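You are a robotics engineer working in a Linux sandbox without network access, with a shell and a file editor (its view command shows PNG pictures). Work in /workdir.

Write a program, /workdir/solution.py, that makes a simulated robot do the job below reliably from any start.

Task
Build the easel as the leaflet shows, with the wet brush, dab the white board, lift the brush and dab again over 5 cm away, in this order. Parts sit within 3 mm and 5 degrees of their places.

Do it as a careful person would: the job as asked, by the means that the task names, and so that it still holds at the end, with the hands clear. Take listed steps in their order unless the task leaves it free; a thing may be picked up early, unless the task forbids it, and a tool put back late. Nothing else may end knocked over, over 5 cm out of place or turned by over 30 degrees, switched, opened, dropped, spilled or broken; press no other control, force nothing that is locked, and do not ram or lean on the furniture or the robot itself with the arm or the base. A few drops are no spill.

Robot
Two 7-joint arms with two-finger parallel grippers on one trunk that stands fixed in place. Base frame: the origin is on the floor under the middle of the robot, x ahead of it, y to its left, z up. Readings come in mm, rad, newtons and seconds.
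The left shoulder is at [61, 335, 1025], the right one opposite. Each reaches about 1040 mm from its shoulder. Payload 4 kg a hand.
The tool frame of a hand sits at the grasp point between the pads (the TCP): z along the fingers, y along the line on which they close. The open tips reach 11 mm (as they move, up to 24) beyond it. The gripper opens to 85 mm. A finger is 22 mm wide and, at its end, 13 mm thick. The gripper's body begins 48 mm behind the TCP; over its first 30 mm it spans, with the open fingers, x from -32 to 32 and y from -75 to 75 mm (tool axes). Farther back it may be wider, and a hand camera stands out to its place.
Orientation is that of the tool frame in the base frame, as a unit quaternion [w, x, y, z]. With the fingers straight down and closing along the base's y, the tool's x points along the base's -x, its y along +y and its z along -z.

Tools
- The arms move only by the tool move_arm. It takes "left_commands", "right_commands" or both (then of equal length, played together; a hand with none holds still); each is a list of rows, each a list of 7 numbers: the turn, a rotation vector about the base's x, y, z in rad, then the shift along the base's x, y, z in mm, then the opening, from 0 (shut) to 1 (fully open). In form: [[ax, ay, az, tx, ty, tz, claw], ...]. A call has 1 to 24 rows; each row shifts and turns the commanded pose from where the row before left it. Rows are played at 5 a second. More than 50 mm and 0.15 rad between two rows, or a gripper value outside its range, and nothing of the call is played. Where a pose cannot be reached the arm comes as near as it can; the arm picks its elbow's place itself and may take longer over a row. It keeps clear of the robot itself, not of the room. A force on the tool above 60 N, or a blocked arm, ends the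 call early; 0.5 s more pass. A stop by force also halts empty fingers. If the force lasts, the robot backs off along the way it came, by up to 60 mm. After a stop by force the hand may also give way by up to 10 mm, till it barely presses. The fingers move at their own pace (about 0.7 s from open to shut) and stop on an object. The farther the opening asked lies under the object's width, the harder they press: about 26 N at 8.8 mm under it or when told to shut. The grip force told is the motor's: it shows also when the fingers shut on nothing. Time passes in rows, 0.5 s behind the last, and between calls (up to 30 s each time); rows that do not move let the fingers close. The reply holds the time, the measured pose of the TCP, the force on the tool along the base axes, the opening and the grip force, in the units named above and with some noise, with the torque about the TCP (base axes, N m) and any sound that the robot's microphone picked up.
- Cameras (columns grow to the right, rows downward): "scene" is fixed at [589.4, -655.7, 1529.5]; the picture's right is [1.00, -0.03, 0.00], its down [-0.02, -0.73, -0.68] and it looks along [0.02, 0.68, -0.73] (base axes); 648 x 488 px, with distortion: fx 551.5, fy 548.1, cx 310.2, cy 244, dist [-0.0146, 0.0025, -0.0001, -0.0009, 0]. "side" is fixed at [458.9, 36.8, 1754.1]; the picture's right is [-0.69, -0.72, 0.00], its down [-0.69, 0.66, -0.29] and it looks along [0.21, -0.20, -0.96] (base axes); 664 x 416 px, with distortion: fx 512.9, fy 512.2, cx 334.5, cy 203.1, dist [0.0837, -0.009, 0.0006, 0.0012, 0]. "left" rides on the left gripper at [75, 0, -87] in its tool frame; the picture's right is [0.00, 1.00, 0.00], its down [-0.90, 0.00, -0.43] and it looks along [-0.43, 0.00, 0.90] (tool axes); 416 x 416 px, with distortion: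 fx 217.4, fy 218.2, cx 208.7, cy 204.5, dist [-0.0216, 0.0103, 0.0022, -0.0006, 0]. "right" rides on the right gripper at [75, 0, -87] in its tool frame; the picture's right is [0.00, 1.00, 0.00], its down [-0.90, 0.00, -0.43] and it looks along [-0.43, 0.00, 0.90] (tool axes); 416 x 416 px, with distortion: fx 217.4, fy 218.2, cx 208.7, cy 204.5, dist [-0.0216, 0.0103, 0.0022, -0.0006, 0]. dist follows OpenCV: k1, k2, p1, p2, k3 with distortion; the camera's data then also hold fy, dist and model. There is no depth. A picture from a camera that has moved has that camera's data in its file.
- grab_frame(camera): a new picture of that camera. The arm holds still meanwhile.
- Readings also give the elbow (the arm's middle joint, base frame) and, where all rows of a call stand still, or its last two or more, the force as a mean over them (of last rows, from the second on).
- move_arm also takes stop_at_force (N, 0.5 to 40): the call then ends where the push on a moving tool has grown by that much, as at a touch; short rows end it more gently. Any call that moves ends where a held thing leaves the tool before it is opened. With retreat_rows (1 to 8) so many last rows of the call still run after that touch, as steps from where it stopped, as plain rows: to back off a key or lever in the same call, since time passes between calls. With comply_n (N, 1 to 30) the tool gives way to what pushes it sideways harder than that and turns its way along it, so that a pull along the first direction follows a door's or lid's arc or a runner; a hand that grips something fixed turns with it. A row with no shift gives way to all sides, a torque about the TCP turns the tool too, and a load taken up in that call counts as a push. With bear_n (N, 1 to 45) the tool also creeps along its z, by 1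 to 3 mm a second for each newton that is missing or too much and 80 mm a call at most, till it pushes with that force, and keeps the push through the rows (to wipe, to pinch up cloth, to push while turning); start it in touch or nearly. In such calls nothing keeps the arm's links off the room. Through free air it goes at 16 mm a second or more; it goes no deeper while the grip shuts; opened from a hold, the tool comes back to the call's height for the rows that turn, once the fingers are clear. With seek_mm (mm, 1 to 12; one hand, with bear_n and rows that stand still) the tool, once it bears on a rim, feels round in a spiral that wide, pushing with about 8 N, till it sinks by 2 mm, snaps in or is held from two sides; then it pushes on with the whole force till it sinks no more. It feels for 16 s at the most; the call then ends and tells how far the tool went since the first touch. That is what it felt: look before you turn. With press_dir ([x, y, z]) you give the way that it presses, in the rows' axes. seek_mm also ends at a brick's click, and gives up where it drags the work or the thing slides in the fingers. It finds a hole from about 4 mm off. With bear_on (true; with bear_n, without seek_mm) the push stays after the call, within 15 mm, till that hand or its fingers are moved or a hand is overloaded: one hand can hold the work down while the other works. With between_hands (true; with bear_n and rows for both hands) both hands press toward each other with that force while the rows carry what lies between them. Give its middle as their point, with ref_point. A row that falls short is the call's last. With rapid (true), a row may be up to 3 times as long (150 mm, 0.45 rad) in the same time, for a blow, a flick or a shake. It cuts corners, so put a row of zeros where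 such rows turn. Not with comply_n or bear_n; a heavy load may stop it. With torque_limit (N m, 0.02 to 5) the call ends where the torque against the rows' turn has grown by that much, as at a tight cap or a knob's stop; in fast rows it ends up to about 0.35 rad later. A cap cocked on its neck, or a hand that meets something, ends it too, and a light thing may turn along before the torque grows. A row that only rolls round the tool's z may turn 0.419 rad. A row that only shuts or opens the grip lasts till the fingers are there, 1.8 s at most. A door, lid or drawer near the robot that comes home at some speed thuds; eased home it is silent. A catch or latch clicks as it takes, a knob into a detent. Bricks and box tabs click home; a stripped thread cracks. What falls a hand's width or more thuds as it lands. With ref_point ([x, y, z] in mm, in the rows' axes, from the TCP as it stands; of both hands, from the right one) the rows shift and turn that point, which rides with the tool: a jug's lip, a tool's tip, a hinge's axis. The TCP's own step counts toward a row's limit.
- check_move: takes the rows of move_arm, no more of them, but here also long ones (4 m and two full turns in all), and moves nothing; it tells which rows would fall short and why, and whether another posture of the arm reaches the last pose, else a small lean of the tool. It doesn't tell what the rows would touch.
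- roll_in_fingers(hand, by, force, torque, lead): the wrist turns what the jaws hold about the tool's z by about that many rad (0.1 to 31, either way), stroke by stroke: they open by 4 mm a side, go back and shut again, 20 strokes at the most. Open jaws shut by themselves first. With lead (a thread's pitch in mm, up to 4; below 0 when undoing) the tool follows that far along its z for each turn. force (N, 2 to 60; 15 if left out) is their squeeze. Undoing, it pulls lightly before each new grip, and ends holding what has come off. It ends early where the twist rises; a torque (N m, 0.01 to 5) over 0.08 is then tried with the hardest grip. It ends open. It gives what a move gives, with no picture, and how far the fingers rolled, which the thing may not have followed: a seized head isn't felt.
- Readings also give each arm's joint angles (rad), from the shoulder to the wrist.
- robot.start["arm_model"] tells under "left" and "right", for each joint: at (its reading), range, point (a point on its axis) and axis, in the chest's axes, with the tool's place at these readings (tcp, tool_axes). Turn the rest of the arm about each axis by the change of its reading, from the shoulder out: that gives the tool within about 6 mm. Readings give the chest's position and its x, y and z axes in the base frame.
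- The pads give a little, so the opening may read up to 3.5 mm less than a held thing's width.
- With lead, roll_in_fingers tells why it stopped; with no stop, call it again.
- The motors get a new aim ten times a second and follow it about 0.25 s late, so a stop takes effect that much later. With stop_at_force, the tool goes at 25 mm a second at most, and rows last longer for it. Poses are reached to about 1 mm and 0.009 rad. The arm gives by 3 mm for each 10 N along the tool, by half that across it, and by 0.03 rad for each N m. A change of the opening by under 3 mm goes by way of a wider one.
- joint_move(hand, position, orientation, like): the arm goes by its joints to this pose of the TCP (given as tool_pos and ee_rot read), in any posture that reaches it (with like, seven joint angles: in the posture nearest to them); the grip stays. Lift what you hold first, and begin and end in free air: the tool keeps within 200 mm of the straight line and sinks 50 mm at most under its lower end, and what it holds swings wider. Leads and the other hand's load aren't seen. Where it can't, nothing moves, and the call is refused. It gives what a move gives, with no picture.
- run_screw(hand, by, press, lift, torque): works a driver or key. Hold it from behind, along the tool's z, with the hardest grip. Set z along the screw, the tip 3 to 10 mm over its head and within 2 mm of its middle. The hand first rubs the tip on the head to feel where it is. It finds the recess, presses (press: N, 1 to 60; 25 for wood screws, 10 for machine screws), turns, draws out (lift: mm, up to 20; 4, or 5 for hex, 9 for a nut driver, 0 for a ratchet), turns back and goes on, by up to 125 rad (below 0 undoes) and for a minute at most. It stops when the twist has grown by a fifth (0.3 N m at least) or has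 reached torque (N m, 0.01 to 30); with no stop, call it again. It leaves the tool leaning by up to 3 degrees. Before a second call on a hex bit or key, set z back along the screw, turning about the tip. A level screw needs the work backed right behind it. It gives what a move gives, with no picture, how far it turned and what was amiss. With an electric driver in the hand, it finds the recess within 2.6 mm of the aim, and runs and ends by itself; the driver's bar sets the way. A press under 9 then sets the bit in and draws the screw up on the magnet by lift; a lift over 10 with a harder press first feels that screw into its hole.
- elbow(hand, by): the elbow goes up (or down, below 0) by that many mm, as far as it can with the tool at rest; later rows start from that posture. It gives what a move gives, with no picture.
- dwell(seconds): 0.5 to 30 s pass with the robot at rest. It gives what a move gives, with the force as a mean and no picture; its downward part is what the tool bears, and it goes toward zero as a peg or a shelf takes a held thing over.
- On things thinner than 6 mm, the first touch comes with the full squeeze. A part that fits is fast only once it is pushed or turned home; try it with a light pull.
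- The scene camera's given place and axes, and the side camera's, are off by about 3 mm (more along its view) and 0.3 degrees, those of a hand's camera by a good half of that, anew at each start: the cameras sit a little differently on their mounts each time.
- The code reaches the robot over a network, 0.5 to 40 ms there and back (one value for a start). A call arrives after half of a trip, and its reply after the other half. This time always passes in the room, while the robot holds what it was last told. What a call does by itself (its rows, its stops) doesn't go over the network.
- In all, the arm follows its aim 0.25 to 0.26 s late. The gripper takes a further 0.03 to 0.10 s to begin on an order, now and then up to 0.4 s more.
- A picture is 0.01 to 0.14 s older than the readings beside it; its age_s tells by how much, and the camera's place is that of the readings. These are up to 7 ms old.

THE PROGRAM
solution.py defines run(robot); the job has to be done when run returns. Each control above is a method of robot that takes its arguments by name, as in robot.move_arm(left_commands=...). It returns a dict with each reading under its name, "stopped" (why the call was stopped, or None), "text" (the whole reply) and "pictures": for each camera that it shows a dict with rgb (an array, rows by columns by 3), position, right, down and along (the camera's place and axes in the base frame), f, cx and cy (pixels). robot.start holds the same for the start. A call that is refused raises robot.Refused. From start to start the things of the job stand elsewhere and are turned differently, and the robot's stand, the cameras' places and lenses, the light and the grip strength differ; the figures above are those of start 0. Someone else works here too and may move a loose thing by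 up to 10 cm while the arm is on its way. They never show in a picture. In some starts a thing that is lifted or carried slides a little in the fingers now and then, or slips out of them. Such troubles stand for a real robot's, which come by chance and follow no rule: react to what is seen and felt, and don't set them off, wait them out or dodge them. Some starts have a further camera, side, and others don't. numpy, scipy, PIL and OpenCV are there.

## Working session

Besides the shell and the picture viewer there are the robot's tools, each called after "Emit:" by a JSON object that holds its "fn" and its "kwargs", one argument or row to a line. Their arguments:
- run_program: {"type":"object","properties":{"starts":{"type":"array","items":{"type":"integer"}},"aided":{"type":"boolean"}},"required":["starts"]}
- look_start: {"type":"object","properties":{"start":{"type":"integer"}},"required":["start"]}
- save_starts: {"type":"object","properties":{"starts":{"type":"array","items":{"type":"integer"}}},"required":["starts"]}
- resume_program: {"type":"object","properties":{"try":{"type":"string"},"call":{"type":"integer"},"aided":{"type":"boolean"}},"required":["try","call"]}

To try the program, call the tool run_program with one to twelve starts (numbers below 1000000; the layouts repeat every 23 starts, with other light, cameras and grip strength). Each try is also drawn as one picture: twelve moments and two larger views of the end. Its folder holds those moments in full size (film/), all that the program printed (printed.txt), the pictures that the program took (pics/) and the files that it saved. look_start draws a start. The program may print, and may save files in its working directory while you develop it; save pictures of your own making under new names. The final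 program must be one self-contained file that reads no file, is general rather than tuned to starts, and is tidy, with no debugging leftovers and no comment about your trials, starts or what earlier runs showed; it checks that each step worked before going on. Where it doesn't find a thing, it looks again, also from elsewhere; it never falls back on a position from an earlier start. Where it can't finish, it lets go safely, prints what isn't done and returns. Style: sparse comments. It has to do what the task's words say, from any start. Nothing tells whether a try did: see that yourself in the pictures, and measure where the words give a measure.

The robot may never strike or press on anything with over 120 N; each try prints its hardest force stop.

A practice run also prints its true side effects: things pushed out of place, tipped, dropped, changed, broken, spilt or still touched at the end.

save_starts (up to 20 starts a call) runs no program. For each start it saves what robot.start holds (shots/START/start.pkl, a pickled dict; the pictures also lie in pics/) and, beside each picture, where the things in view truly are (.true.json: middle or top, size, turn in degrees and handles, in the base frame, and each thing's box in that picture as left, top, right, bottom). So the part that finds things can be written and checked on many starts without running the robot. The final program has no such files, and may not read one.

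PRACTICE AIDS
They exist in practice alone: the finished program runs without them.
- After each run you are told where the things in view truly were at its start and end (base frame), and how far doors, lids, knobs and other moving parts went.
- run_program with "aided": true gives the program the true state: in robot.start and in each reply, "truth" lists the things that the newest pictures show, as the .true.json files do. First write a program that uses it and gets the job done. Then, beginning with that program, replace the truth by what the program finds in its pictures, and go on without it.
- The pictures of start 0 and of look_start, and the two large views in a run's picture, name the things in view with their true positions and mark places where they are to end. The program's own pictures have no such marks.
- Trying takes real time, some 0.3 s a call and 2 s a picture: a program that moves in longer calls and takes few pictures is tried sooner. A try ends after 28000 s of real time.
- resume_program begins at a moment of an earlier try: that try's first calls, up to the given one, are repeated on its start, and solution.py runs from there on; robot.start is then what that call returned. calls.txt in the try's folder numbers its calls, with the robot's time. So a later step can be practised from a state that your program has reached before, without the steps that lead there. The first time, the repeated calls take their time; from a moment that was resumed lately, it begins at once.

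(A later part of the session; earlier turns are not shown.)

```bash
cd /workdir && ls src dev && wc -l src/*.py && cat src/a_head.py src/b_shapes.py
```

```text
dev:
all.sh
base.py
fake.py
geo.py
harness.py
ls.py
mk.sh
off.py
plan.py
sheet.py
spy.py
sub.py

src:
a_head.py
b_shapes.py
c_sight.py
d_arm.py
e_drive.py
f_world.py
f_x_slide.py
g_job.py
h_hands.py
  101 src/a_head.py
  179 src/b_shapes.py
  202 src/c_sight.py
  128 src/d_arm.py
  153 src/e_drive.py
  128 src/f_world.py
   87 src/f_x_slide.py
  168 src/g_job.py
  297 src/h_hands.py
 1443 total
"""Build the easel from the leaflet, then dab its board twice with the wet brush.

Things are found by fitting their shapes to the pictures; every move is tried on a model
of the arms and the table first. Units are mm and rad, and poses are 4 x 4 matrices.
"""
import itertools
from collections import namedtuple

import cv2
import numpy as np
from scipy.ndimage import distance_transform_edt, grey_erosion, uniform_filter1d
from scipy.spatial import ConvexHull
from scipy.spatial.transform import Rotation

X, Y, Z = np.eye(3)
DEG = np.pi / 180


class Trouble(Exception):
    """A step did not work out."""


class NoWay(Trouble):
    """An arm cannot get where it was asked to; it has not moved."""


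# ---------------------------------------------------------------- poses

def unit(v):
    v = np.asarray(v, float)
    return v / np.maximum(np.linalg.norm(v, axis=-1, keepdims=True), 1e-9)


def wrap(angle):
    return (angle + np.pi) % (2 * np.pi) - np.pi


def pose(place=(0, 0, 0), axes=None):
    T = np.eye(4)
    T[:3, 3] = place
    if axes is not None:
        T[:3, :3] = axes
    return T


def shift(*v):
    return pose(np.ravel(v))


def turn(vector, about=(0, 0, 0)):
    R = Rotation.from_rotvec(vector).as_matrix()
    return pose(about - R @ about, R)


def flat(x, y, z, yaw):
    return shift(x, y, z) @ turn(Z * yaw)


def inv(T):
    return np.linalg.inv(T)


def apply(T, points):
    return np.asarray(points, float) @ T[:3, :3].T + T[:3, 3]


def yaw_of(T):
    return np.arctan2(T[1, 0], T[0, 0])


def rotvec(R):
    return Rotation.from_matrix(R.reshape(-1, 3, 3)).as_rotvec().reshape(R.shape[:-1])


def gap(A, B):
    """Turn and shift, along the base's axes, that take A to B."""
    spin = rotvec(B[..., :3, :3] @ np.swapaxes(A[..., :3, :3], -1, -2))
    return np.concatenate([spin, B[..., :3, 3] - A[..., :3, 3]], -1)


def distance(A, B):
    d = gap(A, B)
    return np.linalg.norm(d[3:]), np.linalg.norm(d[:3])


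def line(A, B, step=20.0, swing=0.08):
    d = gap(A, B)
    n = int(max(1, np.ceil(np.linalg.norm(d[3:]) / step), np.ceil(np.linalg.norm(d[:3]) / swing)))
    return [pose(A[:3, 3] + d[3:] * t, turn(d[:3] * t)[:3, :3] @ A[:3, :3])
            for t in np.arange(1, n + 1) / n]


def tool(place, along, closing):
    z = unit(along)
    y = unit(closing - z * np.dot(closing, z))
    return pose(place, np.array([np.cross(y, z), y, z]).T)


def heading(azimuth, dip=0.0):
    return np.array([np.cos(azimuth) * np.cos(dip), np.sin(azimuth) * np.cos(dip), -np.sin(dip)])


# ---------------------------------------------------------------- shapes

def lattice(*axes):
    return np.array(list(itertools.product(*map(np.atleast_1d, axes))), float)


def box(x0, x1, y0, y1, z0, z1):
    return lattice((x0, x1), (y0, y1), (z0, z1))


def fence(x, y, z):
    return np.vstack([lattice((-x, x), np.linspace(-y, y, 6)[1:-1], z), lattice(np.linspace(-x, x, 6)[1:-1], (-y, y), z)])


def plate(outline, thickness):
    """A convex (y, z) outline, given a thickness along x."""
    return np.array([(x, y, z) for x in (-thickness / 2, thickness / 2) for y, z in outline], float)


def rod(y0, r0, y1, r1):
    return np.array([(r * np.cos(a), y, r * np.sin(a)) for y, r in ((y0, r0), (y1, r1)) for a in np.arange(12) * np.pi / 6])


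def frame(x0, x1, y0, y1, z):
    return np.array([(x0, y0, z), (x1, y0, z), (x1, y1, z), (x0, y1, z)], float)


def along_edge(a, b, spacing=3.0):
    n = max(1, int(np.linalg.norm(b - a) / spacing))
    return [np.r_[a + (b - a) * (i + 0.5) / n, unit(b - a)] for i in range(n)]


class Shape:
    """Convex solids and how they look.

    A tint is a mix of colours that drops across the outline, or across a loop drawn on the shape.
    A probe is a set of points, the shade expected there and a weight.
    """

    def __init__(self, tint, solids, probes, loop_tint=None, loops=()):
        self.corners, self.probes = np.vstack(solids), probes
        self.trust = 0.2 if tint == DULL else 1.0
        self.white = probes[0][1] == WHITE
        faces, edges = [], []
        for corners in solids:
            planes = ConvexHull(corners).equations
            planes = planes[np.unique(planes.round(3) + 0.0, axis=0, return_index=True)[1]]
            faces.append(planes)
            on = np.abs(corners @ planes[:, :3].T + planes[:, 3]) < 1e-3
            for i, j in itertools.combinations(range(len(planes)), 2):
                ends = corners[on[:, i] & on[:, j]]
                if len(ends) > 1:
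                    a = ends[np.linalg.norm(ends - ends[0], axis=1).argmax()]
                    b = ends[np.linalg.norm(ends - a, axis=1).argmax()]
                    edges += [np.r_[e, planes[i, :3], planes[j, :3]] for e in along_edge(a, b)]
        most = max(map(len, faces))
        self.planes = np.array([f[np.arange(most) % len(f)] for f in faces])
        edges = np.array(edges)
        cells = np.unique(np.floor(edges[:, :3] / 9), axis=0, return_index=True)[1]
        self.balls = np.c_[edges[cells, :3], np.full(len(cells), 3.0)]
        drawn = [np.r_[e, np.zeros(6), loop_tint] for loop in loops for a, b in zip(loop, np.roll(loop, -1, 0))
                 for e in along_edge(a, b)]
        self.edges = np.array(drawn + [np.r_[e, tint] for e in edges if tint])
        self.centre = (self.corners.min(0) + self.corners.max(0)) / 2
        self.radius = np.linalg.norm(self.corners - self.centre, axis=1).max()

    def clearance(self, points):
        return (points @ self.planes[..., :3].reshape(-1, 3).T + self.planes[..., 3].ravel()).reshape(
            points.shape[:-1] + self.planes.shape[:2]).max(-1).min(-1)

    def depth(self, origin, rays):
        """How many ray lengths from the origin each ray first meets the shape."""
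        height = self.planes[..., :3] @ origin + self.planes[..., 3]
        slope = np.tensordot(rays, self.planes[..., :3], (1, 2)) + 1e-12
        t = -height / slope
        enter = np.where(slope < 0, t, -np.inf).max(-1)
        leave = np.where(slope > 0, t, np.inf).min(-1)
        return np.where((enter < leave) & (enter > 0), enter, np.inf).min(-1)


WHITE, DARK, BROWN, BLUE, TABLE = range(5)
COOL, BRIGHT, DIM, DULL = (-0.9, 0, 1.0), (0, 0.3, 0.4), (-0.9, -0.25, 0.4), (1.2, -1.2, -0.9)

# The foot's front, with the label, and a cheek's hook lie toward their own -y.
FOOT_TOP, SLOT_X, TENON, LEAN = 18.0, 45.0, 12.0, 15 * DEG
FOOT = Shape(None, [box(-75, 75, -65, 65, 0, FOOT_TOP)],
             [(fence(68, 58, FOOT_TOP), WHITE, 1), (lattice((-25, 0, 25), (-30, 0, 30), FOOT_TOP), WHITE, 0.5),
              (lattice((-66, 66), (-56, 56), 21), WHITE, -0.3), (lattice((-45, 45), (-15, 0, 15), FOOT_TOP), WHITE, -0.3),
              (fence(86, 76, 9), WHITE, -1)],
             BRIGHT, [frame(-75, 75, -65, 65, FOOT_TOP)]
             + [frame(x - 3, x + 3, -24.5, 24.5, FOOT_TOP)[::-1] for x in (-SLOT_X, SLOT_X)])
CHEEK_POINTS = [(-24, 0), (24, 0), (24, 12), (-24, 12), (-43, 12), (45, 12), (45, 82), (33, 82), (33, 72),
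                (27.5, 72), (27.5, 80.5), (26, 82), (5.7, 82), (19.7, 162), (7.6, 162), (-25, 42.2), (-30.7, 43.8),
                (-27, 58.4), (-29.3, 63.8), (-38.9, 63.8), (-12.7, 60.2), (-16.7, 20.2), (32.1, 20.2),
                (-4.1, 64), (37, 64), (37, 26.5)]
CHEEK_PIECES = [(0, 1, 2, 3), (4, 5, 22, 21), (5, 6, 7, 8, 24, 25), (22, 5, 25, 23, 20), (23, 24, 8, 9),
                (23, 9, 10, 11, 12), (20, 23, 12, 13, 14, 15), (4, 21, 20, 15), (4, 15, 16), (4, 16, 17, 18, 19)]
CHEEK = Shape(COOL, [plate([CHEEK_POINTS[i] for i in piece], 5) for piece in CHEEK_PIECES],
              [(np.array([(0, -32, 24), (0, -34, 48), (0, -10, 72), (0, 18, 72), (0, 40, 72), (0, -2, 96), (0, 4, 120),
                          (0, 10, 144)]), WHITE, 1), (np.array([(0, -26, 120), (0, 32, 120), (0, -18, 144)]), WHITE, -0.3)])
BAR = Shape(DIM, [box(-2.5, 2.5, -62, 62, 10, 30)]
            + [box(-2.5, 2.5, a, b, 0, 10) for a, b in ((-62, -48), (-42, 42), (48, 62))],
            [(lattice(0, np.linspace(-56, 56, 8), 26), DARK, 1)], (0, 0.6, 0.8), [frame(-2.5, 2.5, -62, 62, 30)])
BOARD = Shape(COOL, [box(-2, 2, -76, 76, 0, 203)],
              [(np.vstack([lattice(0, (-68, 68), (14, 34, 54, 110, 190)), lattice(0, (-40, 0, 40), 54)]), WHITE, 1.5),
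               (lattice(0, (-85, 85), (14, 34, 54)), WHITE, -0.7)])
TRAY = Shape(DULL, [box(-60, 60, -70, 70, 0, 18)], [(fence(53, 63, 18), BROWN, 1), (fence(72, 82, 9), BROWN, -0.5)])
BLOCK = Shape(DULL, [box(-35, 35, -55, 55, 0, 50)],
              [(lattice((-29, -8), (-48, 0, 48), (15, 45)), BROWN, 1.5), (lattice(-55, (-50, 0, 50), 15), TABLE, 0.5)])
TIP = 90.0
BRUSH = Shape(DIM, [rod(-90, 2.4, -40, 4.7), rod(-40, 4.7, 15, 6), rod(15, 6, 42, 5.7), rod(42, 5.7, 80, 3.8),
                    rod(80, 3.8, TIP, 1)],
              [(lattice(0, np.arange(-72, 40, 12), 0), DARK, 1), (lattice(0, (70, 76, 82), 0), BLUE, 0.5),
               (lattice((-13, 13), (-72, -20, 20, 76), 0), DARK, -0.7), (lattice((-13, 13), 76, 0), BLUE, -0.5)])
REST = Shape(DULL, [box(-22, 22, -50, 50, 0, 6)]
             + [box(x - 4, x + 4, y - 4, y + 4, 6, 30) for x in (-11.5, 11.5) for y in (-42, 42)],
             [(lattice((-16, 16), (-42, -14, 14, 42), 6), BROWN, 0.7), (fence(36, 62, 0), TABLE, 0.3)])

# Places in the foot's frame. The bar's and the board's own x is their normal.
CHEEK_PLACES = [shift(x, 0, FOOT_TOP - TENON) for x in (-SLOT_X, SLOT_X)]
BAR_PLACE = flat(0, 30.25, FOOT_TOP - TENON + 62, np.pi / 2)
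BOARD_PLACE = shift(0, -27.85, FOOT_TOP - TENON + 43) @ turn(-X * LEAN) @ turn(Z * np.pi / 2)
BRUSH_PLACE = shift(Z * 28)
DAB_HEIGHT = 100.0

# A way to hold a thing: its pose in the tool frame, the opening to come with, the place in the foot's
# frame, how unwelcome this way is, and how far the closing fingers turn the thing where it stands.
Hold = namedtuple("Hold", "grip width place cost twist", defaults=[0.0])


def cheek_holds(place):
    return [Hold(shift(Z * 6) @ inv(tool((0, (z - 102) / 4, z), heading(np.pi / 2, dip * DEG), side * X)), 14, place,
                 abs(dip - 45) / 30 + (z - 74) / 30)
            for dip, z, side in lattice((62, 53, 44, 35), (74, 88), (1, -1))]


def bar_holds():
    return [Hold(inv(tool((0, way * off, 39), heading(way * np.pi / 2, dip * DEG), side * X)), 16,
                 BAR_PLACE @ turn(Z * flip), (90 - dip) / 40 + off / 40)
            for (dip, off), way, side, flip in itertools.product(
                ((90, 0), (80, 0), (80, 12), (70, 12), (70, 22), (60, 22)), (1, -1), (1, -1), (0, np.pi))]


def board_holds(way):
    """Holds on the edge that lies toward way * y."""
    return [Hold(inv(tool((0, way * 79, z), heading(-way * np.pi / 2, dip * DEG), side * X)), min(85, 22 + 3.6 * twist),
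                 BOARD_PLACE, (twist / 11) ** 2 + abs(z - 100) / 90 * (0.3 + twist / 10), way * twist * DEG)
            for (dip, z), twist, side in itertools.product(
                ((10, 110), (25, 100), (40, 100), (25, 150), (45, 160), (55, 195)), (0, 4, 8, 11, 14, 17, 20), (1, -1))]


def dab_pose(across, off, azimuth, dip):
    """The brush in the foot's frame, with its tip that far off the board's face."""
    spot = apply(BOARD_PLACE, (-2 - off, across, DAB_HEIGHT))
    return shift(spot) @ turn(Z * azimuth * DEG) @ turn(-X * dip * DEG) @ shift(-Y * TIP)


def brush_holds():
    return [Hold(inv(tool((0, -8, 7), heading(np.pi / 2, dip * DEG), side * X)), 30, dab_pose(0, 20, azimuth, 10),
                 abs(dip - 70) / 40 + abs(azimuth) / 60 + (side > 0))
            for dip, side, azimuth in lattice((90, 75, 60), (1, -1), (0, 25, -25))]


class Thing:
    """A shape at a pose; while an arm holds it, the grip is its pose in the tool frame."""

    def __init__(self, name, shape, T=None):
        self.name, self.shape, self.T = name, shape, T
        self.holder = self.grip = None
        self.matches = []

    def at(self, *point):
        return apply(self.T, np.ravel(point))

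    def move(self, T):
        self.T = T
        if self.holder:
            self.grip = inv(self.holder.T) @ T
```

```bash
cd /workdir && cat src/d_arm.py src/e_drive.py
```

```text
# ---------------------------------------------------------------- arms

LENS = pose((75, 0, -87), np.array([[0, 1, 0], [-0.9026, 0, -0.4305], [-0.4305, 0, 0.9026]]).T)
BACK = shift(0, 0, -60)
WAYS_OUT = unit([(0, 0, 1), (-0.6, 0, 1), (-1, 0, 0.6), (-1, 0, 0), (1, 0, 0), (1, 0, 1)]
                + [(x, y, z) for y in (-1, 1) for x, z in ((0, 0), (0, 1), (-1, 1), (1, 0.3))])
WRIST_BALLS = np.array([[0, 0, -66, 23], [0, 20, -86, 29], [0, -20, -86, 29], [0, 0, -118, 41],
                        [0, 0, -155, 41], [0, 0, -195, 41], [0, 0, -235, 43], [0, 0, -275, 47],
                        [-44, 10, -92, 17], [-44, -10, -92, 17], [-44, 0, -114, 21],
                        [50, 0, -117, 13], [82, 0, -101, 24],
                        [60, 0, -158, 26], [60, 26, -158, 26], [60, -26, -158, 26]], float)


def hand_balls(width):
    """The gripper as balls (x, y, z, radius) in the tool frame; the first twelve are the pads."""
    half, tip = width / 2, tip_reach(width)
    pads = [[x, half + 7, tip - z, 7] for z in (6.5, 18, 30) for x in (-5, 5)]
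    links = [[-4, half + 23, tip - 49, 11], [4, half + 23, tip - 49, 11], [0, half / 2 + 46, tip / 2 - 47, 10], [-7, half + 9, tip - 46, 10], [7, half + 9, tip - 46, 10],
             [-9, half / 2 + 11, -46, 11], [9, half / 2 + 11, -46, 11],
             [0, 69, -44, 12], [0, 67, -64, 12], [0, 63, -84, 14]]
    both = [[x, s * y, z, r] for x, y, z, r in pads + links for s in (1, -1)]
    return np.vstack([both, WRIST_BALLS])


def tip_reach(width):
    return 24 - 13 * (width / 85) ** 2


class Chain:
    """Kinematics of one arm, for many postures at once."""

    def __init__(self, start, side):
        model = start["arm_model"][side]
        chest = pose(start["chest position"], np.array(start["chest axes"]).T)
        self.zero = np.array(model["at"])
        self.low, self.high = np.array(model["range"]).T
        self.points = apply(chest, model["point"])
        self.axes = unit(np.array(model["axis"]) @ chest[:3, :3].T)
        self.tool = chest @ pose(model["tcp"], Rotation.from_matrix(np.array(model["tool_axes"]).T).as_matrix())
        self.twists = np.zeros((7, 4, 4))
        for twist, axis, point in zip(self.twists, self.axes, self.points):
            twist[:3, :3], twist[:3, 3] = np.cross(np.eye(3), axis), np.cross(point, axis)
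        self.shoulder = self.points[1]

    def forward(self, q):
        angle = (q - self.zero)[..., None, None]
        T = np.eye(4) + np.sin(angle) * self.twists + (1 - np.cos(angle)) * (self.twists @ self.twists)
        for i in range(1, 7):
            T[..., i, :, :] = T[..., i - 1, :, :] @ T[..., i, :, :]
        points = (T[..., :3, :3] @ self.points[..., None])[..., 0] + T[..., :3, 3]
        axes = (T[..., :3, :3] @ self.axes[..., None])[..., 0]
        return T[..., 6, :, :] @ self.tool, points, axes

    def jacobian(self, q):
        T, points, axes = self.forward(q)
        J = np.concatenate([axes, np.cross(axes, T[..., None, :3, 3] - points) / 300], -1)
        return T, np.swapaxes(J, -1, -2)

    def step(self, q, goal, pull=0.0, damping=1e-4):
        T, J = self.jacobian(q)
        error = gap(T, goal) / (1, 1, 1, 300, 300, 300)
        pull = (pull + np.zeros_like(q))[..., None]
        Jt = np.swapaxes(J, -1, -2)
        move = (pull + Jt @ np.linalg.solve(J @ Jt + damping * np.eye(6), error[..., None] - J @ pull))[..., 0]
        move *= np.minimum(1, 0.5 / (np.abs(move).max(-1, keepdims=True) + 1e-9))
        return np.clip(q + move, self.low, self.high), np.linalg.norm(error, axis=-1)

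    def strain(self, q):
        """Zero for an easy posture; grows near joint limits, singularities and with a low elbow."""
        room = np.minimum(q - self.low, self.high - q)
        J = self.jacobian(q)[1]
        weakest = np.linalg.svd(J, compute_uv=False)[..., -1]
        elbow = self.forward(q)[1][..., 3, 2] - self.shoulder[2]
        return (np.sum(np.maximum(0, 1 - room / 0.5) ** 2, -1) * 3
                + np.maximum(0, 1 - weakest / 0.25) ** 2 * 3 + np.maximum(0, 1 - elbow / 200) ** 2)

    def solve(self, goals):
        """An elbow-up posture for each goal and its strain, infinite where there is none."""
        goals = np.array(goals)[:, None]
        seeds = [[0, 0.8, 0, 1.2, a, b, c] for a, b in ((0, 0.9), (0, -0.7), (1.3, 1), (-1.3, 1)) for c in (-1.7, 1.7)]
        q = np.tile(seeds, (len(goals), 1, 1))
        for i in range(36):
            room = np.minimum(q - self.low, self.high - q)
            pull = -0.3 * q * (0, 0, 1, 0, 0.05, 0, 0) - np.sign(q - (self.low + self.high) / 2) * np.maximum(0, 0.4 - room) * 0.3
            q, error = self.step(q, goals, pull * (i < 30), 1e-2 if i < 12 else 1e-4)
        cost = np.where(error < 2e-3, self.strain(q) + 0.1 * np.abs(q[..., 4]) + 0.2 * np.abs(q[..., 2]), np.inf)
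        best = cost.argmin(1)
        return q[np.arange(len(q)), best], cost.min(1)

    def advance(self, q, goal):
        """The posture in which the controller reaches a nearby goal, and whether it does."""
        before = q
        for _ in range(3):
            q, error = self.step(q, goal)
        room = np.minimum(q - self.low, self.high - q)
        cornered = (room < np.minimum(before - self.low, self.high - before)) & (room < 0.08)
        return q, (error < 3e-3) & ~cornered.any(-1) & (np.abs(q - before).max(-1) < 0.45)

    def follow(self, q, path):
        """Postures that the controller passes on a path, or None if it would fall short."""
        postures = []
        for goal in path:
            q, reached = self.advance(q, goal)
            if not reached:
                return None
            postures.append(q)
        return np.array(postures)

    def fan(self, q):
        """Postures along each way out, once with the tool kept level and once with it free to tilt."""
        ways = np.tile(np.c_[0 * WAYS_OUT, WAYS_OUT * 20 / 300], (2, 1))[..., None]
        weights = np.repeat([[1, 1, 1, 1, 1, 1], [0.03, 0.03, 0.03, 1, 1, 1]], len(WAYS_OUT), 0)[..., None]
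        postures = [np.tile(q, (len(ways), 1))]
        for _ in range(12):
            J = self.jacobian(postures[-1])[1] * weights
            Jt = np.swapaxes(J, -1, -2)
            postures.append(postures[-1] + (Jt @ np.linalg.solve(J @ Jt + 2e-3 * np.eye(6), ways))[..., 0])
        return np.array(postures[1:])

    def balls(self, q, hand):
        T, points, _ = self.forward(q)
        links = [points[..., a, :] + (points[..., b, :] - points[..., a, :]) * t
                 for a, b, ts in ((1, 3, (0.3, 0.5, 0.7, 0.85)), (3, 5, np.linspace(0, 1, 7))) for t in ts]
        centres = np.concatenate([hand[:, :3] @ np.swapaxes(T[..., :3, :3], -1, -2) + T[..., None, :3, 3],
                                  np.stack(links, -2)], -2)
        return centres, np.r_[hand[:, 3], np.full(len(links), 56.0)]


class Arm:
    def __init__(self, robot, side, world):
        self.robot, self.side, self.world = robot, side, world
        self.chain = Chain(robot.start, side)
        self.other = self.load = None
        self.opening = 85.0
        self.read(robot.start)
        self.aim = self.T

    def read(self, reply):
        get = lambda name: reply[f"{self.side}_{name}"]
        self.T = pose(get("tool_pos"), Rotation.from_quat(np.roll(get("ee_rot"), -1)).as_matrix())
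        self.q, self.force, self.width = np.array(get("joint angles")), np.array(get("force")), get("gripper_width")
        if self.load:
            self.load.T = self.T @ self.load.grip

    def call(self, name, **arguments):
        reply = getattr(self.robot, name)(**arguments)
        self.read(reply)
        self.other.read(reply)
        self.aim = self.T
        return reply

    def rows(self, path):
        poses = np.array([self.aim] + list(path))
        return np.c_[gap(poses[:-1], poses[1:]), np.full(len(path), self.opening / 85)].tolist()

    def play(self, path, settle=1, **options):
        """Run through the poses; returns why the arm stopped early, if it did."""
        rows = self.rows(list(path) + [path[-1]] * settle)
        for i in range(0, len(rows), 24):
            reply = self.call("move_arm", **{f"{self.side}_commands": rows[i:i + 24]}, **options)
            if reply["stopped"]:
                return reply["stopped"]
        # A small miss is mostly the motors' scatter, so only part of it is made up for.
        miss = gap(path[-1], self.T)
        if np.linalg.norm(miss[3:]) < 1.6 and np.linalg.norm(miss[:3]) < 0.02 and "bear_n" not in options:
            self.aim = shift(-0.6 * miss[3:]) @ self.T
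        return None

    def move(self, goal, step=20.0, **options):
        return self.play(line(self.aim, goal, step), **options)

    def set_opening(self, width):
        self.opening = width
        self.play([self.aim], settle=0)

    def take_up(self, thing, grip):
        """Note that the shut fingers hold the thing; they have drawn it into their middle plane."""
        self.load, thing.holder = thing, self
        thing.grip = shift((apply(inv(self.T), thing.T[:3, 3]) - grip[:3, 3]) * (1, 0, 1)) @ grip
        thing.T = self.T @ thing.grip

    def body(self):
        centres, radii = self.chain.balls(self.q, hand_balls(self.width))
        return apply(self.T @ inv(self.chain.forward(self.q)[0]), centres), radii

    def balls(self, q=None, width=None, load=None):
        hand = hand_balls(self.opening if width is None else width)
        shape, grip = load or ((self.load.shape, self.load.grip) if self.load else (None, None))
        if shape:
            hand = np.vstack([hand, np.c_[apply(grip, shape.balls[:, :3]), shape.balls[:, 3]]])
        return self.chain.balls(self.q if q is None else q, hand)

    def clearance(self, q, width=None, load=None, ignore=(), low=False):
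        """The least distance from the arm to the room and to the other arm, for each posture."""
        centres, radii = self.balls(q, width, load)
        room = self.world.clearance(centres, (*ignore, self.load), low) - radii
        theirs, sizes = self.other.balls()
        apart = np.linalg.norm(centres[..., None, :] - theirs, axis=-1) - sizes
        return np.minimum(room, apart.min(-1) - radii - 15).min(-1)

    def ways_out(self, T, q, free):
        """Free paths away from a pose, each with its last pose and posture."""
        postures = self.chain.fan(q)
        paths = self.chain.forward(postures)[0]
        paths[..., :3, 3] += (T - self.chain.forward(q)[0])[:3, 3]
        good = np.logical_and.accumulate(free(postures) & (self.chain.strain(postures) < self.chain.strain(q) + 1))
        return [([], T, q)] + [(list(paths[:k + 1, i]), paths[k, i], postures[k, i])
                               for k in (2, 6, 11) for i in np.flatnonzero(good[k])]

    def routes(self, goal, q_goal, free):
        """Paths to try: the straight one, then ways out of both ends joined by a sweep of the joints."""
        yield line(self.T, goal, 35, 0.12)
        pairs = itertools.product(self.ways_out(self.T, self.q, free), self.ways_out(goal, q_goal, free))
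        pairs = sorted(pairs, key=lambda p: 20 * len(p[0][0] + p[1][0]) + np.linalg.norm((p[0][1] - p[1][1])[:3, 3])
                       - 0.5 * (p[0][1] + p[1][1])[2, 3])
        for (up, _, qa), (down, _, qb) in pairs[:100] + pairs[100::8]:
            if free(np.linspace(qa, qb, 6)[1:-1]).all() and free(np.linspace(qa, qb, 20)).all():
                sweep = self.chain.forward(np.linspace(qa, qb, 240))[0]
                steps = np.linalg.norm(gap(sweep[:-1], sweep[1:]).reshape(-1, 2, 3), axis=2)
                length = np.cumsum((steps / (0.11, 32)).max(1))
                picks = np.searchsorted(length, np.linspace(0, length[-1], int(length[-1]) + 2)[1:-1])
                yield up + list(sweep[1:][picks]) + down[::-1] + [goal]

    def route(self, goal, q_goal, margin):
        """A free path to the goal and the posture at its end, or None."""
        ends = np.array([self.q, q_goal])
        places, room = self.chain.forward(ends)[0][:, :3, 3], self.clearance(ends)

        def free(q):
            away = np.linalg.norm(self.chain.forward(q)[0][..., None, :3, 3] - places, axis=-1)
            return self.clearance(q) >= np.minimum(margin + 4, (room - 2 + 0.1 * away).min(-1))

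        best = None
        for path in itertools.islice(self.routes(goal, q_goal, free), 10):
            q = self.chain.follow(self.q, path)
            if q is None or not free(q).all() or not free(np.linspace(np.vstack([self.q, q[:-1]]), q, 5)[1:-1]).all():
                continue
            excess = float(self.chain.strain(q[-1]) - self.chain.strain(q_goal))
            if best is None or excess < best[0]:
                best = excess, path, q[-1]
            if excess < 0.25:
                break
        return best and best[1:]

    def raise_elbow(self):
        q = self.chain.solve([self.T])[0][0]
        height = self.chain.forward(np.array([self.q, q]))[1][:, 3, 2]
        if height[1] - height[0] > 30 and self.clearance(self.q) > 15:
            self.call("elbow", hand=self.side, by=float(height[1] - height[0]))

    def travel(self, goals, costs=0.0, margin=12, check=None):
        """Go to the easiest of the goals that can be reached (and passes the check); returns its index."""
        self.raise_elbow()
        q, strain = self.chain.solve(goals)
        total = strain + costs
        tried = 0
        for i in np.argsort(total):
            if not total[i] < 50 or tried > 12:
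                break
            if self.clearance(q[i]) < margin or (check and not check(i, q[i])):
                continue
            tried += 1
            found = self.route(goals[i], q[i], margin)
            if found and (not check or check(i, found[1])):
                stopped = self.play(found[0])
                if not stopped and distance(self.T, goals[i])[0] > 2:
                    stopped = self.move(goals[i])
                if stopped or distance(self.T, goals[i])[0] > 6:
                    raise Trouble(f"the {self.side} arm was held up on its way")
                return i
        raise NoWay(f"the {self.side} arm finds no way")


def viewpoint(target, reach, azimuth, dip, roll=0.0, above=0.3):
    """The tool pose from which the hand camera sees the target clear of the fingers."""
    along = heading(azimuth, dip)
    right = heading(azimuth - np.pi / 2)
    camera = pose(target - along * reach, np.array([right, np.cross(along, right), along]).T)
    return camera @ turn(Z * roll) @ turn(-X * above) @ inv(LENS)
```

```bash
cd /workdir && cat src/f_world.py src/f_x_slide.py src/g_job.py
```

```text
# ---------------------------------------------------------------- the table

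FLAT = np.array([1e-5, 1e-5, 0.2, 15, 15, 1e-3])
IN_SLOT = np.array([0.01, 0.06, 0.01, 0.7, 1.5, 0.3])
IN_HAND = np.array([0.15, 0.004, 0.004, 0.3, 10, 10])
FREE = np.array([0.1, 0.1, 0.1, 8, 8, 8])
CELL = 8.0


def likely_places(group, views, table, centre, span, swing):
    """Poses, best first, at which the first of a rigid group of things would explain the pictures' shades."""
    base = flat(*group[0].T[:2, 3], table, yaw_of(group[0].T))
    probes = [(point, shade, weight / len(points)) for thing in group for points, shade, weight in thing.shape.probes
              for point in apply(inv(base) @ thing.T, points)]
    pitch, rim = 3.0, 45
    xs, ys = (c + pitch * np.arange(-rim - int(s / pitch), rim + 1 + int(s / pitch)) for c, s in zip(centre, span))
    grid = np.stack(np.meshgrid(xs, ys, [table], indexing="ij"), -1)[:, :, 0]
    shades = [np.dstack([view.shades() * view.free[..., None], view.free]) for view in views]
    maps = {}
    for level in {round(point[2] / 5) for point, _, _ in probes}:
        total = sum(sample(image, view.project(grid + Z * level * 5)) for view, image in zip(views, shades))
        maps[level] = np.moveaxis(cv2.GaussianBlur(total[..., :5] / (total[..., 5:] + 0.3), (0, 0), 0.7), -1, 0).copy()
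    yaws = yaw_of(base) + np.arange(-swing, swing, 4) * DEG
    scores = np.zeros((len(yaws), len(xs) - 2 * rim, len(ys) - 2 * rim), np.float32)
    for score, yaw in zip(scores, yaws):
        R = turn(Z * yaw)[:2, :3]
        for point, shade, weight in probes:
            i, j = np.clip(np.round(R @ point / pitch).astype(int), -rim, rim) + rim
            score += weight * maps[round(point[2] / 5)][shade, i:i + score.shape[0], j:j + score.shape[1]]
    best, turns = scores.max(0), scores.argmax(0)
    for _ in range(3):
        i, j = np.unravel_index(best.argmax(), best.shape)
        if best[i, j] < 0.25 * sum(max(weight, 0) for _, _, weight in probes):
            return
        yield flat(xs[i + rim], ys[j + rim], table, yaws[turns[i, j]]) @ inv(base), best[i, j] / sum(max(weight, 0) for _, _, weight in probes)
        best[max(i - 5, 0):i + 6, max(j - 5, 0):j + 6] = 0


class World:
    """The table with the job's things on it, and the heights of whatever else stands there."""

    def __init__(self, robot):
        self.robot = robot
        self.table, self.edge = 740.0, 480.0
        self.things = []
        self.arms = left, right = [Arm(robot, side, self) for side in ("left", "right")]
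        left.other, right.other = right, left
        self.fixed = [name for name in robot.start["pictures"] if name not in ("left", "right")]
        self.cameras = {name: Camera(0.3, 3) for name in self.fixed + ["left", "right"]}
        self.origin = np.array([380.0, -700.0, 0.0])
        self.size = np.array([100, 176, 36])
        self.heights = np.zeros(self.size[:2])
        self.room = None

    def look(self, name):
        return View(self.robot.grab_frame(camera=name)["pictures"][name], self.cameras[name], self)

    def overview(self):
        return [self.look(name) for name in self.fixed]

    def find(self, group, views, centre=(720, 0), span=(230, 430), enough=0.45, swing=88):
        """Search the pictures for a group of things that stand together; says whether it was found."""
        before = group[0].T
        best = enough, before
        for change, score in likely_places(group, views, self.table, centre, span, swing):
            carry(group, change @ before)
            share = fit([group], views, FLAT, reaches=(5, 4, 3, 3))
            self.debug.append((round(float(score), 2), round(float(share), 2)))
            if share > best[0]:
                best = share, group[0].T
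            if share > 0.6:
                break
        carry(group, best[1])
        return best[1] is not before

    def align(self, views):
        """Work out how the fixed cameras sit on their mounts from the things already found."""
        for view in views:
            view.camera.error = np.zeros(6)
        fit([self.things], views, FLAT / 1e4, [view.camera for view in views], reaches=(14, 10, 7, 5, 3))

    def cells(self):
        axes = [o + CELL * np.arange(n) for o, n in zip(self.origin + Z * (self.table + 4), self.size)]
        return np.stack(np.meshgrid(*axes, indexing="ij"), -1)

    def map_clutter(self, views):
        """Carve away all space through which a camera sees the bare table or a known thing."""
        cells = self.cells()
        full, empty = np.zeros((2,) + cells.shape[:3], bool)
        for view in views:
            h, w = view.free.shape
            rays = view.rays(np.stack(np.meshgrid(np.arange(1, w, 3), np.arange(1, h, 3)), -1))
            known = view.depth(rays.reshape(-1, 3), self.things).reshape(rays.shape[:2]).astype(np.float32)
            known = cv2.resize(cv2.erode(np.minimum(known, 1e4), np.ones((3, 3))), (w, h), interpolation=cv2.INTER_NEAREST)
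            bare = cv2.erode(cv2.blur(view.shades()[..., TABLE], (3, 3)), np.ones((3, 3)))
            seen = sample(np.dstack([view.free, bare, known]), view.project(cells).reshape(len(cells), -1, 2))
            free, bare, known = np.moveaxis(seen.reshape(cells.shape), -1, 0)
            ahead = np.linalg.norm(cells - view.T[:3, 3], axis=-1) < known
            empty |= (free > 0.9) & ahead & ((bare > 0.6) | (known < 9e3))
            full |= (free > 0.9) & ahead
        rows = np.flatnonzero(empty[:, 40:-40, 0].mean(1) > 0.3)
        self.edge = cells[rows[0], 0, 0, 0] - CELL / 2
        heights = np.cumprod(full & ~empty, -1).sum(-1) * CELL
        heights[:rows[0] + 2] = 0
        for thing in self.things:
            heights[thing.shape.clearance(apply(inv(thing.T), cells[:, :, 0])) < 14] = 0
        self.heights = heights * cv2.morphologyEx(np.uint8(heights > 0), cv2.MORPH_OPEN, np.ones((3, 3)))
        self.room = distance_transform_edt(cells[..., 2] - self.table > self.heights[..., None]) * CELL - CELL / 2

    def clearance(self, points, ignore=(), low=False):
        """How far the points are from the table and from what stands on it."""
        room = points[..., 2] - self.table - (0 if low else 15)
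        room = np.maximum(room, self.edge - 10 - points[..., 0])
        if self.room is None:
            return np.minimum(room, np.maximum(points[..., 2] - self.table - 230, self.edge + 40 - points[..., 0]))
        return np.minimum(room, self.nearest(points, ignore))

    def nearest(self, points, ignore=()):
        at = (points - self.origin - Z * (self.table + 4)) / CELL
        cell = np.clip(np.round(at).astype(int), 0, self.size - 1)
        room = np.hypot(self.room[tuple(np.moveaxis(cell, -1, 0))], np.linalg.norm(at - cell, axis=-1) * CELL)
        for thing in self.things:
            if thing not in ignore and not thing.holder:
                local = apply(inv(thing.T), points)
                near = np.linalg.norm(local - thing.shape.centre, axis=-1) < thing.shape.radius + 90
                room[near] = np.minimum(room[near], thing.shape.clearance(local[near]))
        return room


# ---------------------------------------------------------------- sliding the foot

def foot_path(world, foot):
    """Poses through which the foot can slide to a handy place, facing the robot; one pose if it is at one."""
    steps = np.array([10.0, 10.0, 10 * DEG])
    start = np.r_[foot.T[:2, 3], yaw_of(foot.T)]
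    x, y, yaw = np.meshgrid(*(start[i] + steps[i] * (np.arange(2 * n + 1) - n) for i, n in enumerate((17, 17, 27))), indexing="ij")
    span = np.arange(-280, 281, 4)
    room = world.nearest(lattice(start[0] + span, start[1] + span, world.table + 20), [foot]).reshape(len(span), -1)
    rim = np.vstack([fence(75, 65, 0), box(-75, 75, -65, 65, 0, 0)[::2]]) @ (1, 1j, 0)
    rim = (x + 1j * y)[..., None] + np.exp(1j * yaw)[..., None] * rim
    free = room[tuple(np.round((part - middle - span[0]) / 4).astype(int)
                      for part, middle in zip((rim.real, rim.imag), start))].min(-1)
    overhang = world.edge - rim.real.min(-1)
    toll = 3 * ramp(free, 45, 0) ** 2 + 30 * ramp(free, 8, -4) + 30 * ramp(overhang, 0, 40) + 3 * ramp(x, 720, 800)
    behind = np.stack([x - 30 * np.sin(yaw), y + 30 * np.cos(yaw)], -1)
    stretch = np.linalg.norm(behind - world.arms[0].chain.shoulder[:2], axis=-1)
    unhandy = (3 * (wrap(yaw + 100 * DEG) / (10 * DEG)) ** 2 + 12 * (np.maximum(stretch - 640, 0) / 40) ** 2
               + 2 * (np.maximum(np.abs(y - 20) - 40, 0) / 30) ** 2 + 4 * toll + 100 * ramp(overhang, -4, 20))
    lengths = np.linalg.norm(lattice(*[(-1, 0, 1)] * 3), axis=1).reshape(3, 3, 3)
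    value = unhandy
    for _ in range(45):
        value = np.minimum(value, grey_erosion(value, structure=-lengths, mode="nearest") + toll)
    nodes = [np.array(x.shape) // 2]
    while unhandy[tuple(nodes[-1])] > value[tuple(nodes[-1])] + 5 * (len(nodes) == 1) and len(nodes) < 45:
        near = np.clip(nodes[-1] + lattice(*[(-1, 0, 1)] * 3).astype(int), 0, np.array(x.shape) - 1)
        nodes.append(near[np.argmin(value[tuple(near.T)] + np.where(lengths.ravel() > 0, lengths.ravel(), np.inf))])
    places = start + steps * (nodes - nodes[0])
    places[1:-1] = uniform_filter1d(places, 3, axis=0)[1:-1]
    return np.array([flat(x, y, world.table, yaw) for x, y, yaw in places])


def wall_presses():
    """Tool poses, in the foot's frame, with the shut fingers 6 mm outside a wall: [wall, spot, lean and roll]."""
    tips, presses = hand_balls(0)[:4], []
    for wall, spot, out, aside, roll in lattice(range(4), (-35, 0, 35), (3, 20, 36), (-25, 0, 25), range(4)):
        T = turn(Y * out * DEG) @ turn(X * aside * DEG) @ turn(Z * roll * np.pi / 2) @ turn(Y * np.pi)
        centres = apply(T, tips[:, :3])
        place = np.array([(75, 65)[int(wall) % 2] + 13, spot * (1 if wall < 2 else -1), 11.5])
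        place -= (centres[:, 0].min(), centres[:, 1].mean(), centres[:, 2].min())
        presses.append(turn(Z * wall * np.pi / 2) @ shift(place) @ T)
    return np.reshape(presses, (4, 3, -1, 4, 4))


def press_progress(arm, foot, path, presses):
    """For each press, the arm's postures along the path, how many steps it lasts, and its strain."""
    world, hand = arm.world, hand_balls(0)
    postures, lasts, strain = np.zeros((len(presses), len(path), 7)), np.zeros(len(presses), int), np.zeros(len(presses))
    goals = path[0] @ presses
    wrists = np.linalg.norm(goals[:, :3, 3] - 310 * goals[:, :3, 2] - arm.chain.shoulder, axis=1)
    balls = hand[:, :3] @ np.swapaxes(goals[:, :3, :3], 1, 2) + goals[:, None, :3, 3]
    live = np.flatnonzero((wrists < 735) & ((world.nearest(balls, [foot]) - hand[:, 3]).min(1) > 3))
    if len(live):
        q, cost = arm.chain.solve(goals[live])
        live, q = live[cost < 4], q[cost < 4]
    for k, place in enumerate(path):
        if not len(live):
            break
        q, good = arm.chain.advance(q, place @ presses[live])
        centres, radii = arm.chain.balls(q, hand)
        now = arm.chain.strain(q)
        good &= (now < 4) & ((world.clearance(centres, [foot], low=True) - radii).min(1) > 3)
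        live, q = live[good], q[good]
        postures[live, k], lasts[live], strain[live] = q, k, np.maximum(strain[live], now[good])
    return postures, lasts, strain


def strokes(world, foot, path):
    """Ways for the two hands to slide the foot between them, best first: (steps, a press for each arm)."""
    presses, hand = wall_presses(), hand_balls(0)
    flat_presses, numbers = presses.reshape(-1, 4, 4), np.arange(presses[..., 0, 0].size).reshape(presses.shape[:3])
    runs = [press_progress(arm, foot, path, flat_presses) for arm in world.arms]
    found = []
    for wall, spot in np.ndindex(4, 3):
        sides = []
        for arm, (postures, lasts, strain), own in zip(world.arms, runs, (numbers[wall, spot], numbers[wall - 2, spot])):
            best = [i for i in sorted(own, key=lambda i: strain[i] - lasts[i])[:10] if lasts[i]]
            sides.append([(i, lasts[i], strain[i], *arm.chain.balls(postures[i, :lasts[i] + 1], hand)) for i in best])
        for (i, n, a, these, radii), (j, m, b, those, _) in itertools.product(*sides):
            steps = min(n, m)
            apart = np.linalg.norm(these[:steps + 1, :, None] - those[:steps + 1, None], axis=-1) - radii - radii[:, None]
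            steps = int(np.logical_and.accumulate(apart.min((1, 2)) > 26).sum()) - 1
            if steps > 0:
                found.append((steps - 0.4 * (a + b) - 0.4 * (spot != 1), steps, flat_presses[[i, j]]))
    return [(steps, pair) for _, steps, pair in sorted(found, key=lambda stroke: -stroke[0])]

# ---------------------------------------------------------------- the job

class Job:
    def __init__(self, robot):
        self.world = world = World(robot)
        self.left, self.right = world.arms

        def thing(name, shape, x=0, z=0):
            return Thing(name, shape, shift(x, 0, world.table + z))

        self.foot, self.tray = thing("foot", FOOT), thing("parts tray", TRAY)
        self.cheeks = [thing("cheek", CHEEK, x, 6) for x in (-42, 0)]
        self.bar = thing("cross bar", BAR, 42, 9)
        self.block, self.board = thing("board holder", BLOCK), thing("board", BOARD, 0, 6)
        self.rest, self.brush = thing("brush rest", REST), thing("brush", BRUSH, 0, 28)
        self.easel = [self.foot]
        self.groups = [self.easel, [self.tray, *self.cheeks, self.bar], [self.block, self.board], [self.rest, self.brush]]

    # ------------------------------------------------------------ looking

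    def park(self, arm):
        side = np.sign(arm.chain.shoulder[1])
        places = [(x, side * y, z) for x, y, z in ((430, 330, 1080), (430, 400, 1080), (380, 300, 1100), (480, 380, 1130))]
        if np.linalg.norm(arm.T[:3, 3] - places[0]) > 5:
            arm.travel([tool(place, heading(-0.2 * side, 55 * DEG), -Y) for place in places], np.arange(4.0))

    def look_from(self, arm, target, reach, azimuth, dip, roll=0):
        """Take a picture of the target from about there (angles in degrees)."""
        options = lattice((0, 40, 90), (0, 15, -15, 30, -30), (0, 10, -10))
        goals = [viewpoint(target, reach + far, (azimuth + round_) * DEG, (dip + up) * DEG, roll * DEG)
                 for far, round_, up in options]
        costs = np.abs(options) @ (0.012, 0.03, 0.03)
        arm.travel(goals, costs, margin=25)
        return self.world.look(arm.side)

    def survey(self):
        world = self.world
        for arm in sorted(world.arms, key=lambda arm: -abs(arm.T[1, 3])):
            self.park(arm)
        overview, missing = world.overview(), list(self.groups)
        views = list(overview)
        for spots in (((690, 220, 10), (720, 50, 35)), ((800, 150, 0), (620, 0, 50)), ((760, 330, -15), (800, -60, 25))):
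            for arm, side in ((self.left, 1), (self.right, -1)):
                for x, y, azimuth in spots:
                    views.append(self.look_from(arm, np.array([x, side * y, world.table]), 400, -side * azimuth, 62))
                self.park(arm)
            for group in list(missing):
                world.things += group
                if world.find(group, views, enough=0.36, swing=180):
                    missing.remove(group)
                    world.align(overview)
                else:
                    del world.things[-len(group):]
            if not missing:
                break
        else:
            raise Trouble(f"the {missing[0][0].name} was not found")
        world.map_clutter(views)
        close = self.calibrate()
        fit(self.groups, views + close, FLAT, [world.cameras[name] for name in world.fixed], reaches=(4, 3, 3))
        world.debug.append([round(match(g), 2) for g in self.groups])
        for group in [group for group in self.groups if match(group) < 0.45]:
            if not world.find(group, views + close, swing=180):
                self.search(group, [], everywhere=True)
        world.map_clutter(views + close)
        self.find_front(views + close)

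    def calibrate(self):
        """Work out how the hand cameras sit on their mounts from pictures all round the foot."""
        world, foot = self.world, self.foot
        cameras = [world.cameras[arm.side] for arm in world.arms]
        for _ in range(3):
            views = []
            for arm, side in ((self.left, 1), (self.right, -1)):
                for azimuth, dip, roll in ((65, 55, 0), (30, 75, 100), (0, 55, 0), (30, 75, -100)):
                    views.append(self.look_from(arm, foot.at(0, 0, FOOT_TOP), 230, -side * azimuth, dip, roll))
                self.park(arm)
            fit([[foot]], views, FLAT + (0, 0, 0, 0, 0, 3), cameras, reaches=(6, 4, 3, 2, 2, 2))
            if all(found >= 0.4 * expected for found, expected in foot.matches):
                for group in self.groups[1:]:
                    carry(group, shift(Z * (foot.T[2, 3] - world.table)) @ group[0].T)
                world.table = foot.T[2, 3]
                return views
            for camera in cameras:
                camera.error = np.zeros(6)
            self.search(self.easel, views[-1:])
        raise Trouble("the foot does not look as it should")

    def label_evidence(self, view):
        """Above zero if the picture shows that the foot's label is where it is thought to be."""
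        evidence = 0.0
        for side in (-1, 1):
            middle = apply(self.foot.T, lattice(np.linspace(-22, 22, 23), side * 65.2, (8, 10, 12)))
            beside = apply(self.foot.T, lattice((-55, -48, -41, 41, 48, 55), side * 65.2, (8, 10, 12)))
            shown = [points[view.sees(points, self.world.things)] for points in (middle, beside)]
            if len(shown[0]) > 30 and len(shown[1]) > 5:
                label, wall = (np.mean(sample(view.rgb, view.project(points))) for points in shown)
                top, bottom, end = view.project(apply(self.foot.T, [(0, side * 65, 18), (0, side * 65, 0), (1, side * 65, 18)]))
                height = abs(np.linalg.det([bottom - top, unit(end - top)]))
                evidence += side * np.clip((label / wall - 0.8) / 0.15, -1, 1) * ramp(height, 3, 8)
                if height > 3: self.world.debug.append((side, round(float(label / wall), 2), round(float(height), 1)))
        return evidence

    def find_front(self, views):
        foot = self.foot
        evidence = sum(self.label_evidence(view) for view in views)
        for arm, side in itertools.product(self.world.arms, (-1, 1)):
            facing = -side * foot.T[:3, 1]
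            if abs(evidence) < 1.2 and facing @ unit(foot.T[:3, 3] - arm.chain.shoulder) > -0.1:
                try:
                    view = self.look_from(arm, foot.at(0, side * 65, 9), 230, np.arctan2(facing[1], facing[0]) / DEG, 50)
                    self.park(arm)
                except Trouble:
                    continue
                fit([self.easel], [view], FLAT)
                evidence += self.label_evidence(view)
        self.world.debug.append(evidence)
        if abs(evidence) < 0.3:
            raise Trouble("the foot's label was not seen")
        if evidence < 0:
            foot.move(foot.T @ turn(Z * np.pi))

    def search(self, group, views, everywhere=False):
        """Find a group that is not where it was, from further places if need be."""
        world, was = self.world, group[0].T[:3, 3]
        print("   search", group[0].name)
        views = views + world.overview()
        if not everywhere and world.find(group, views, was[:2], (130, 130), 0.5):
            return
        for azimuth in (10, 45):
            for arm in world.arms:
                if not arm.load:
                    side = np.sign(arm.chain.shoulder[1])
                    views.append(self.look_from(arm, was + Z * 40, 420, -side * azimuth, 62))
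                    self.park(arm)
            if world.find(group, views):
                return
        raise Trouble(f"the {group[0].name} was not found again")

    def stayed(self, group, views):
        """Whether the group still stands where it did; either way its pose is brought up to date."""
        before, poses = group[0].T, [thing.T for thing in group]
        share = fit([group], views, FLAT)
        if group[0] in (self.tray, self.block):
            for part in group[1:]:
                self.settle_in_slot(part, views)
            share = fit([group], views, FLAT, reaches=(2, 2))
        print("   stayed", group[0].name, round(share, 2), np.sum([t.matches for t in group], 1).ravel().round(), xyz(inv(before) @ group[0].T)[:4])
        if share < 0.45:
            for thing, T in zip(group, poses):
                thing.T = T
            self.search(group, views)
        elif share < 0.6:
            self.world.find(group, views, before[:2, 3], (130, 130), share + 0.12)
        offset, angle = distance(before, group[0].T)
        return offset < 4 and angle < 3 * DEG

    def glance(self):
        """Check by the fixed cameras that nothing has been moved."""
        views = self.world.overview()
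        for group in self.groups:
            before = group[0].T
            share = fit([group], views, FLAT, reaches=(3,))
            carry(group, before)
            self.world.debug.append(round(share, 2))
            if share < 0.4 and sum(n for thing in group for _, n in thing.matches) > 80:
                self.world.find(group, views, before[:2, 3], (130, 130), share + 0.2)
```

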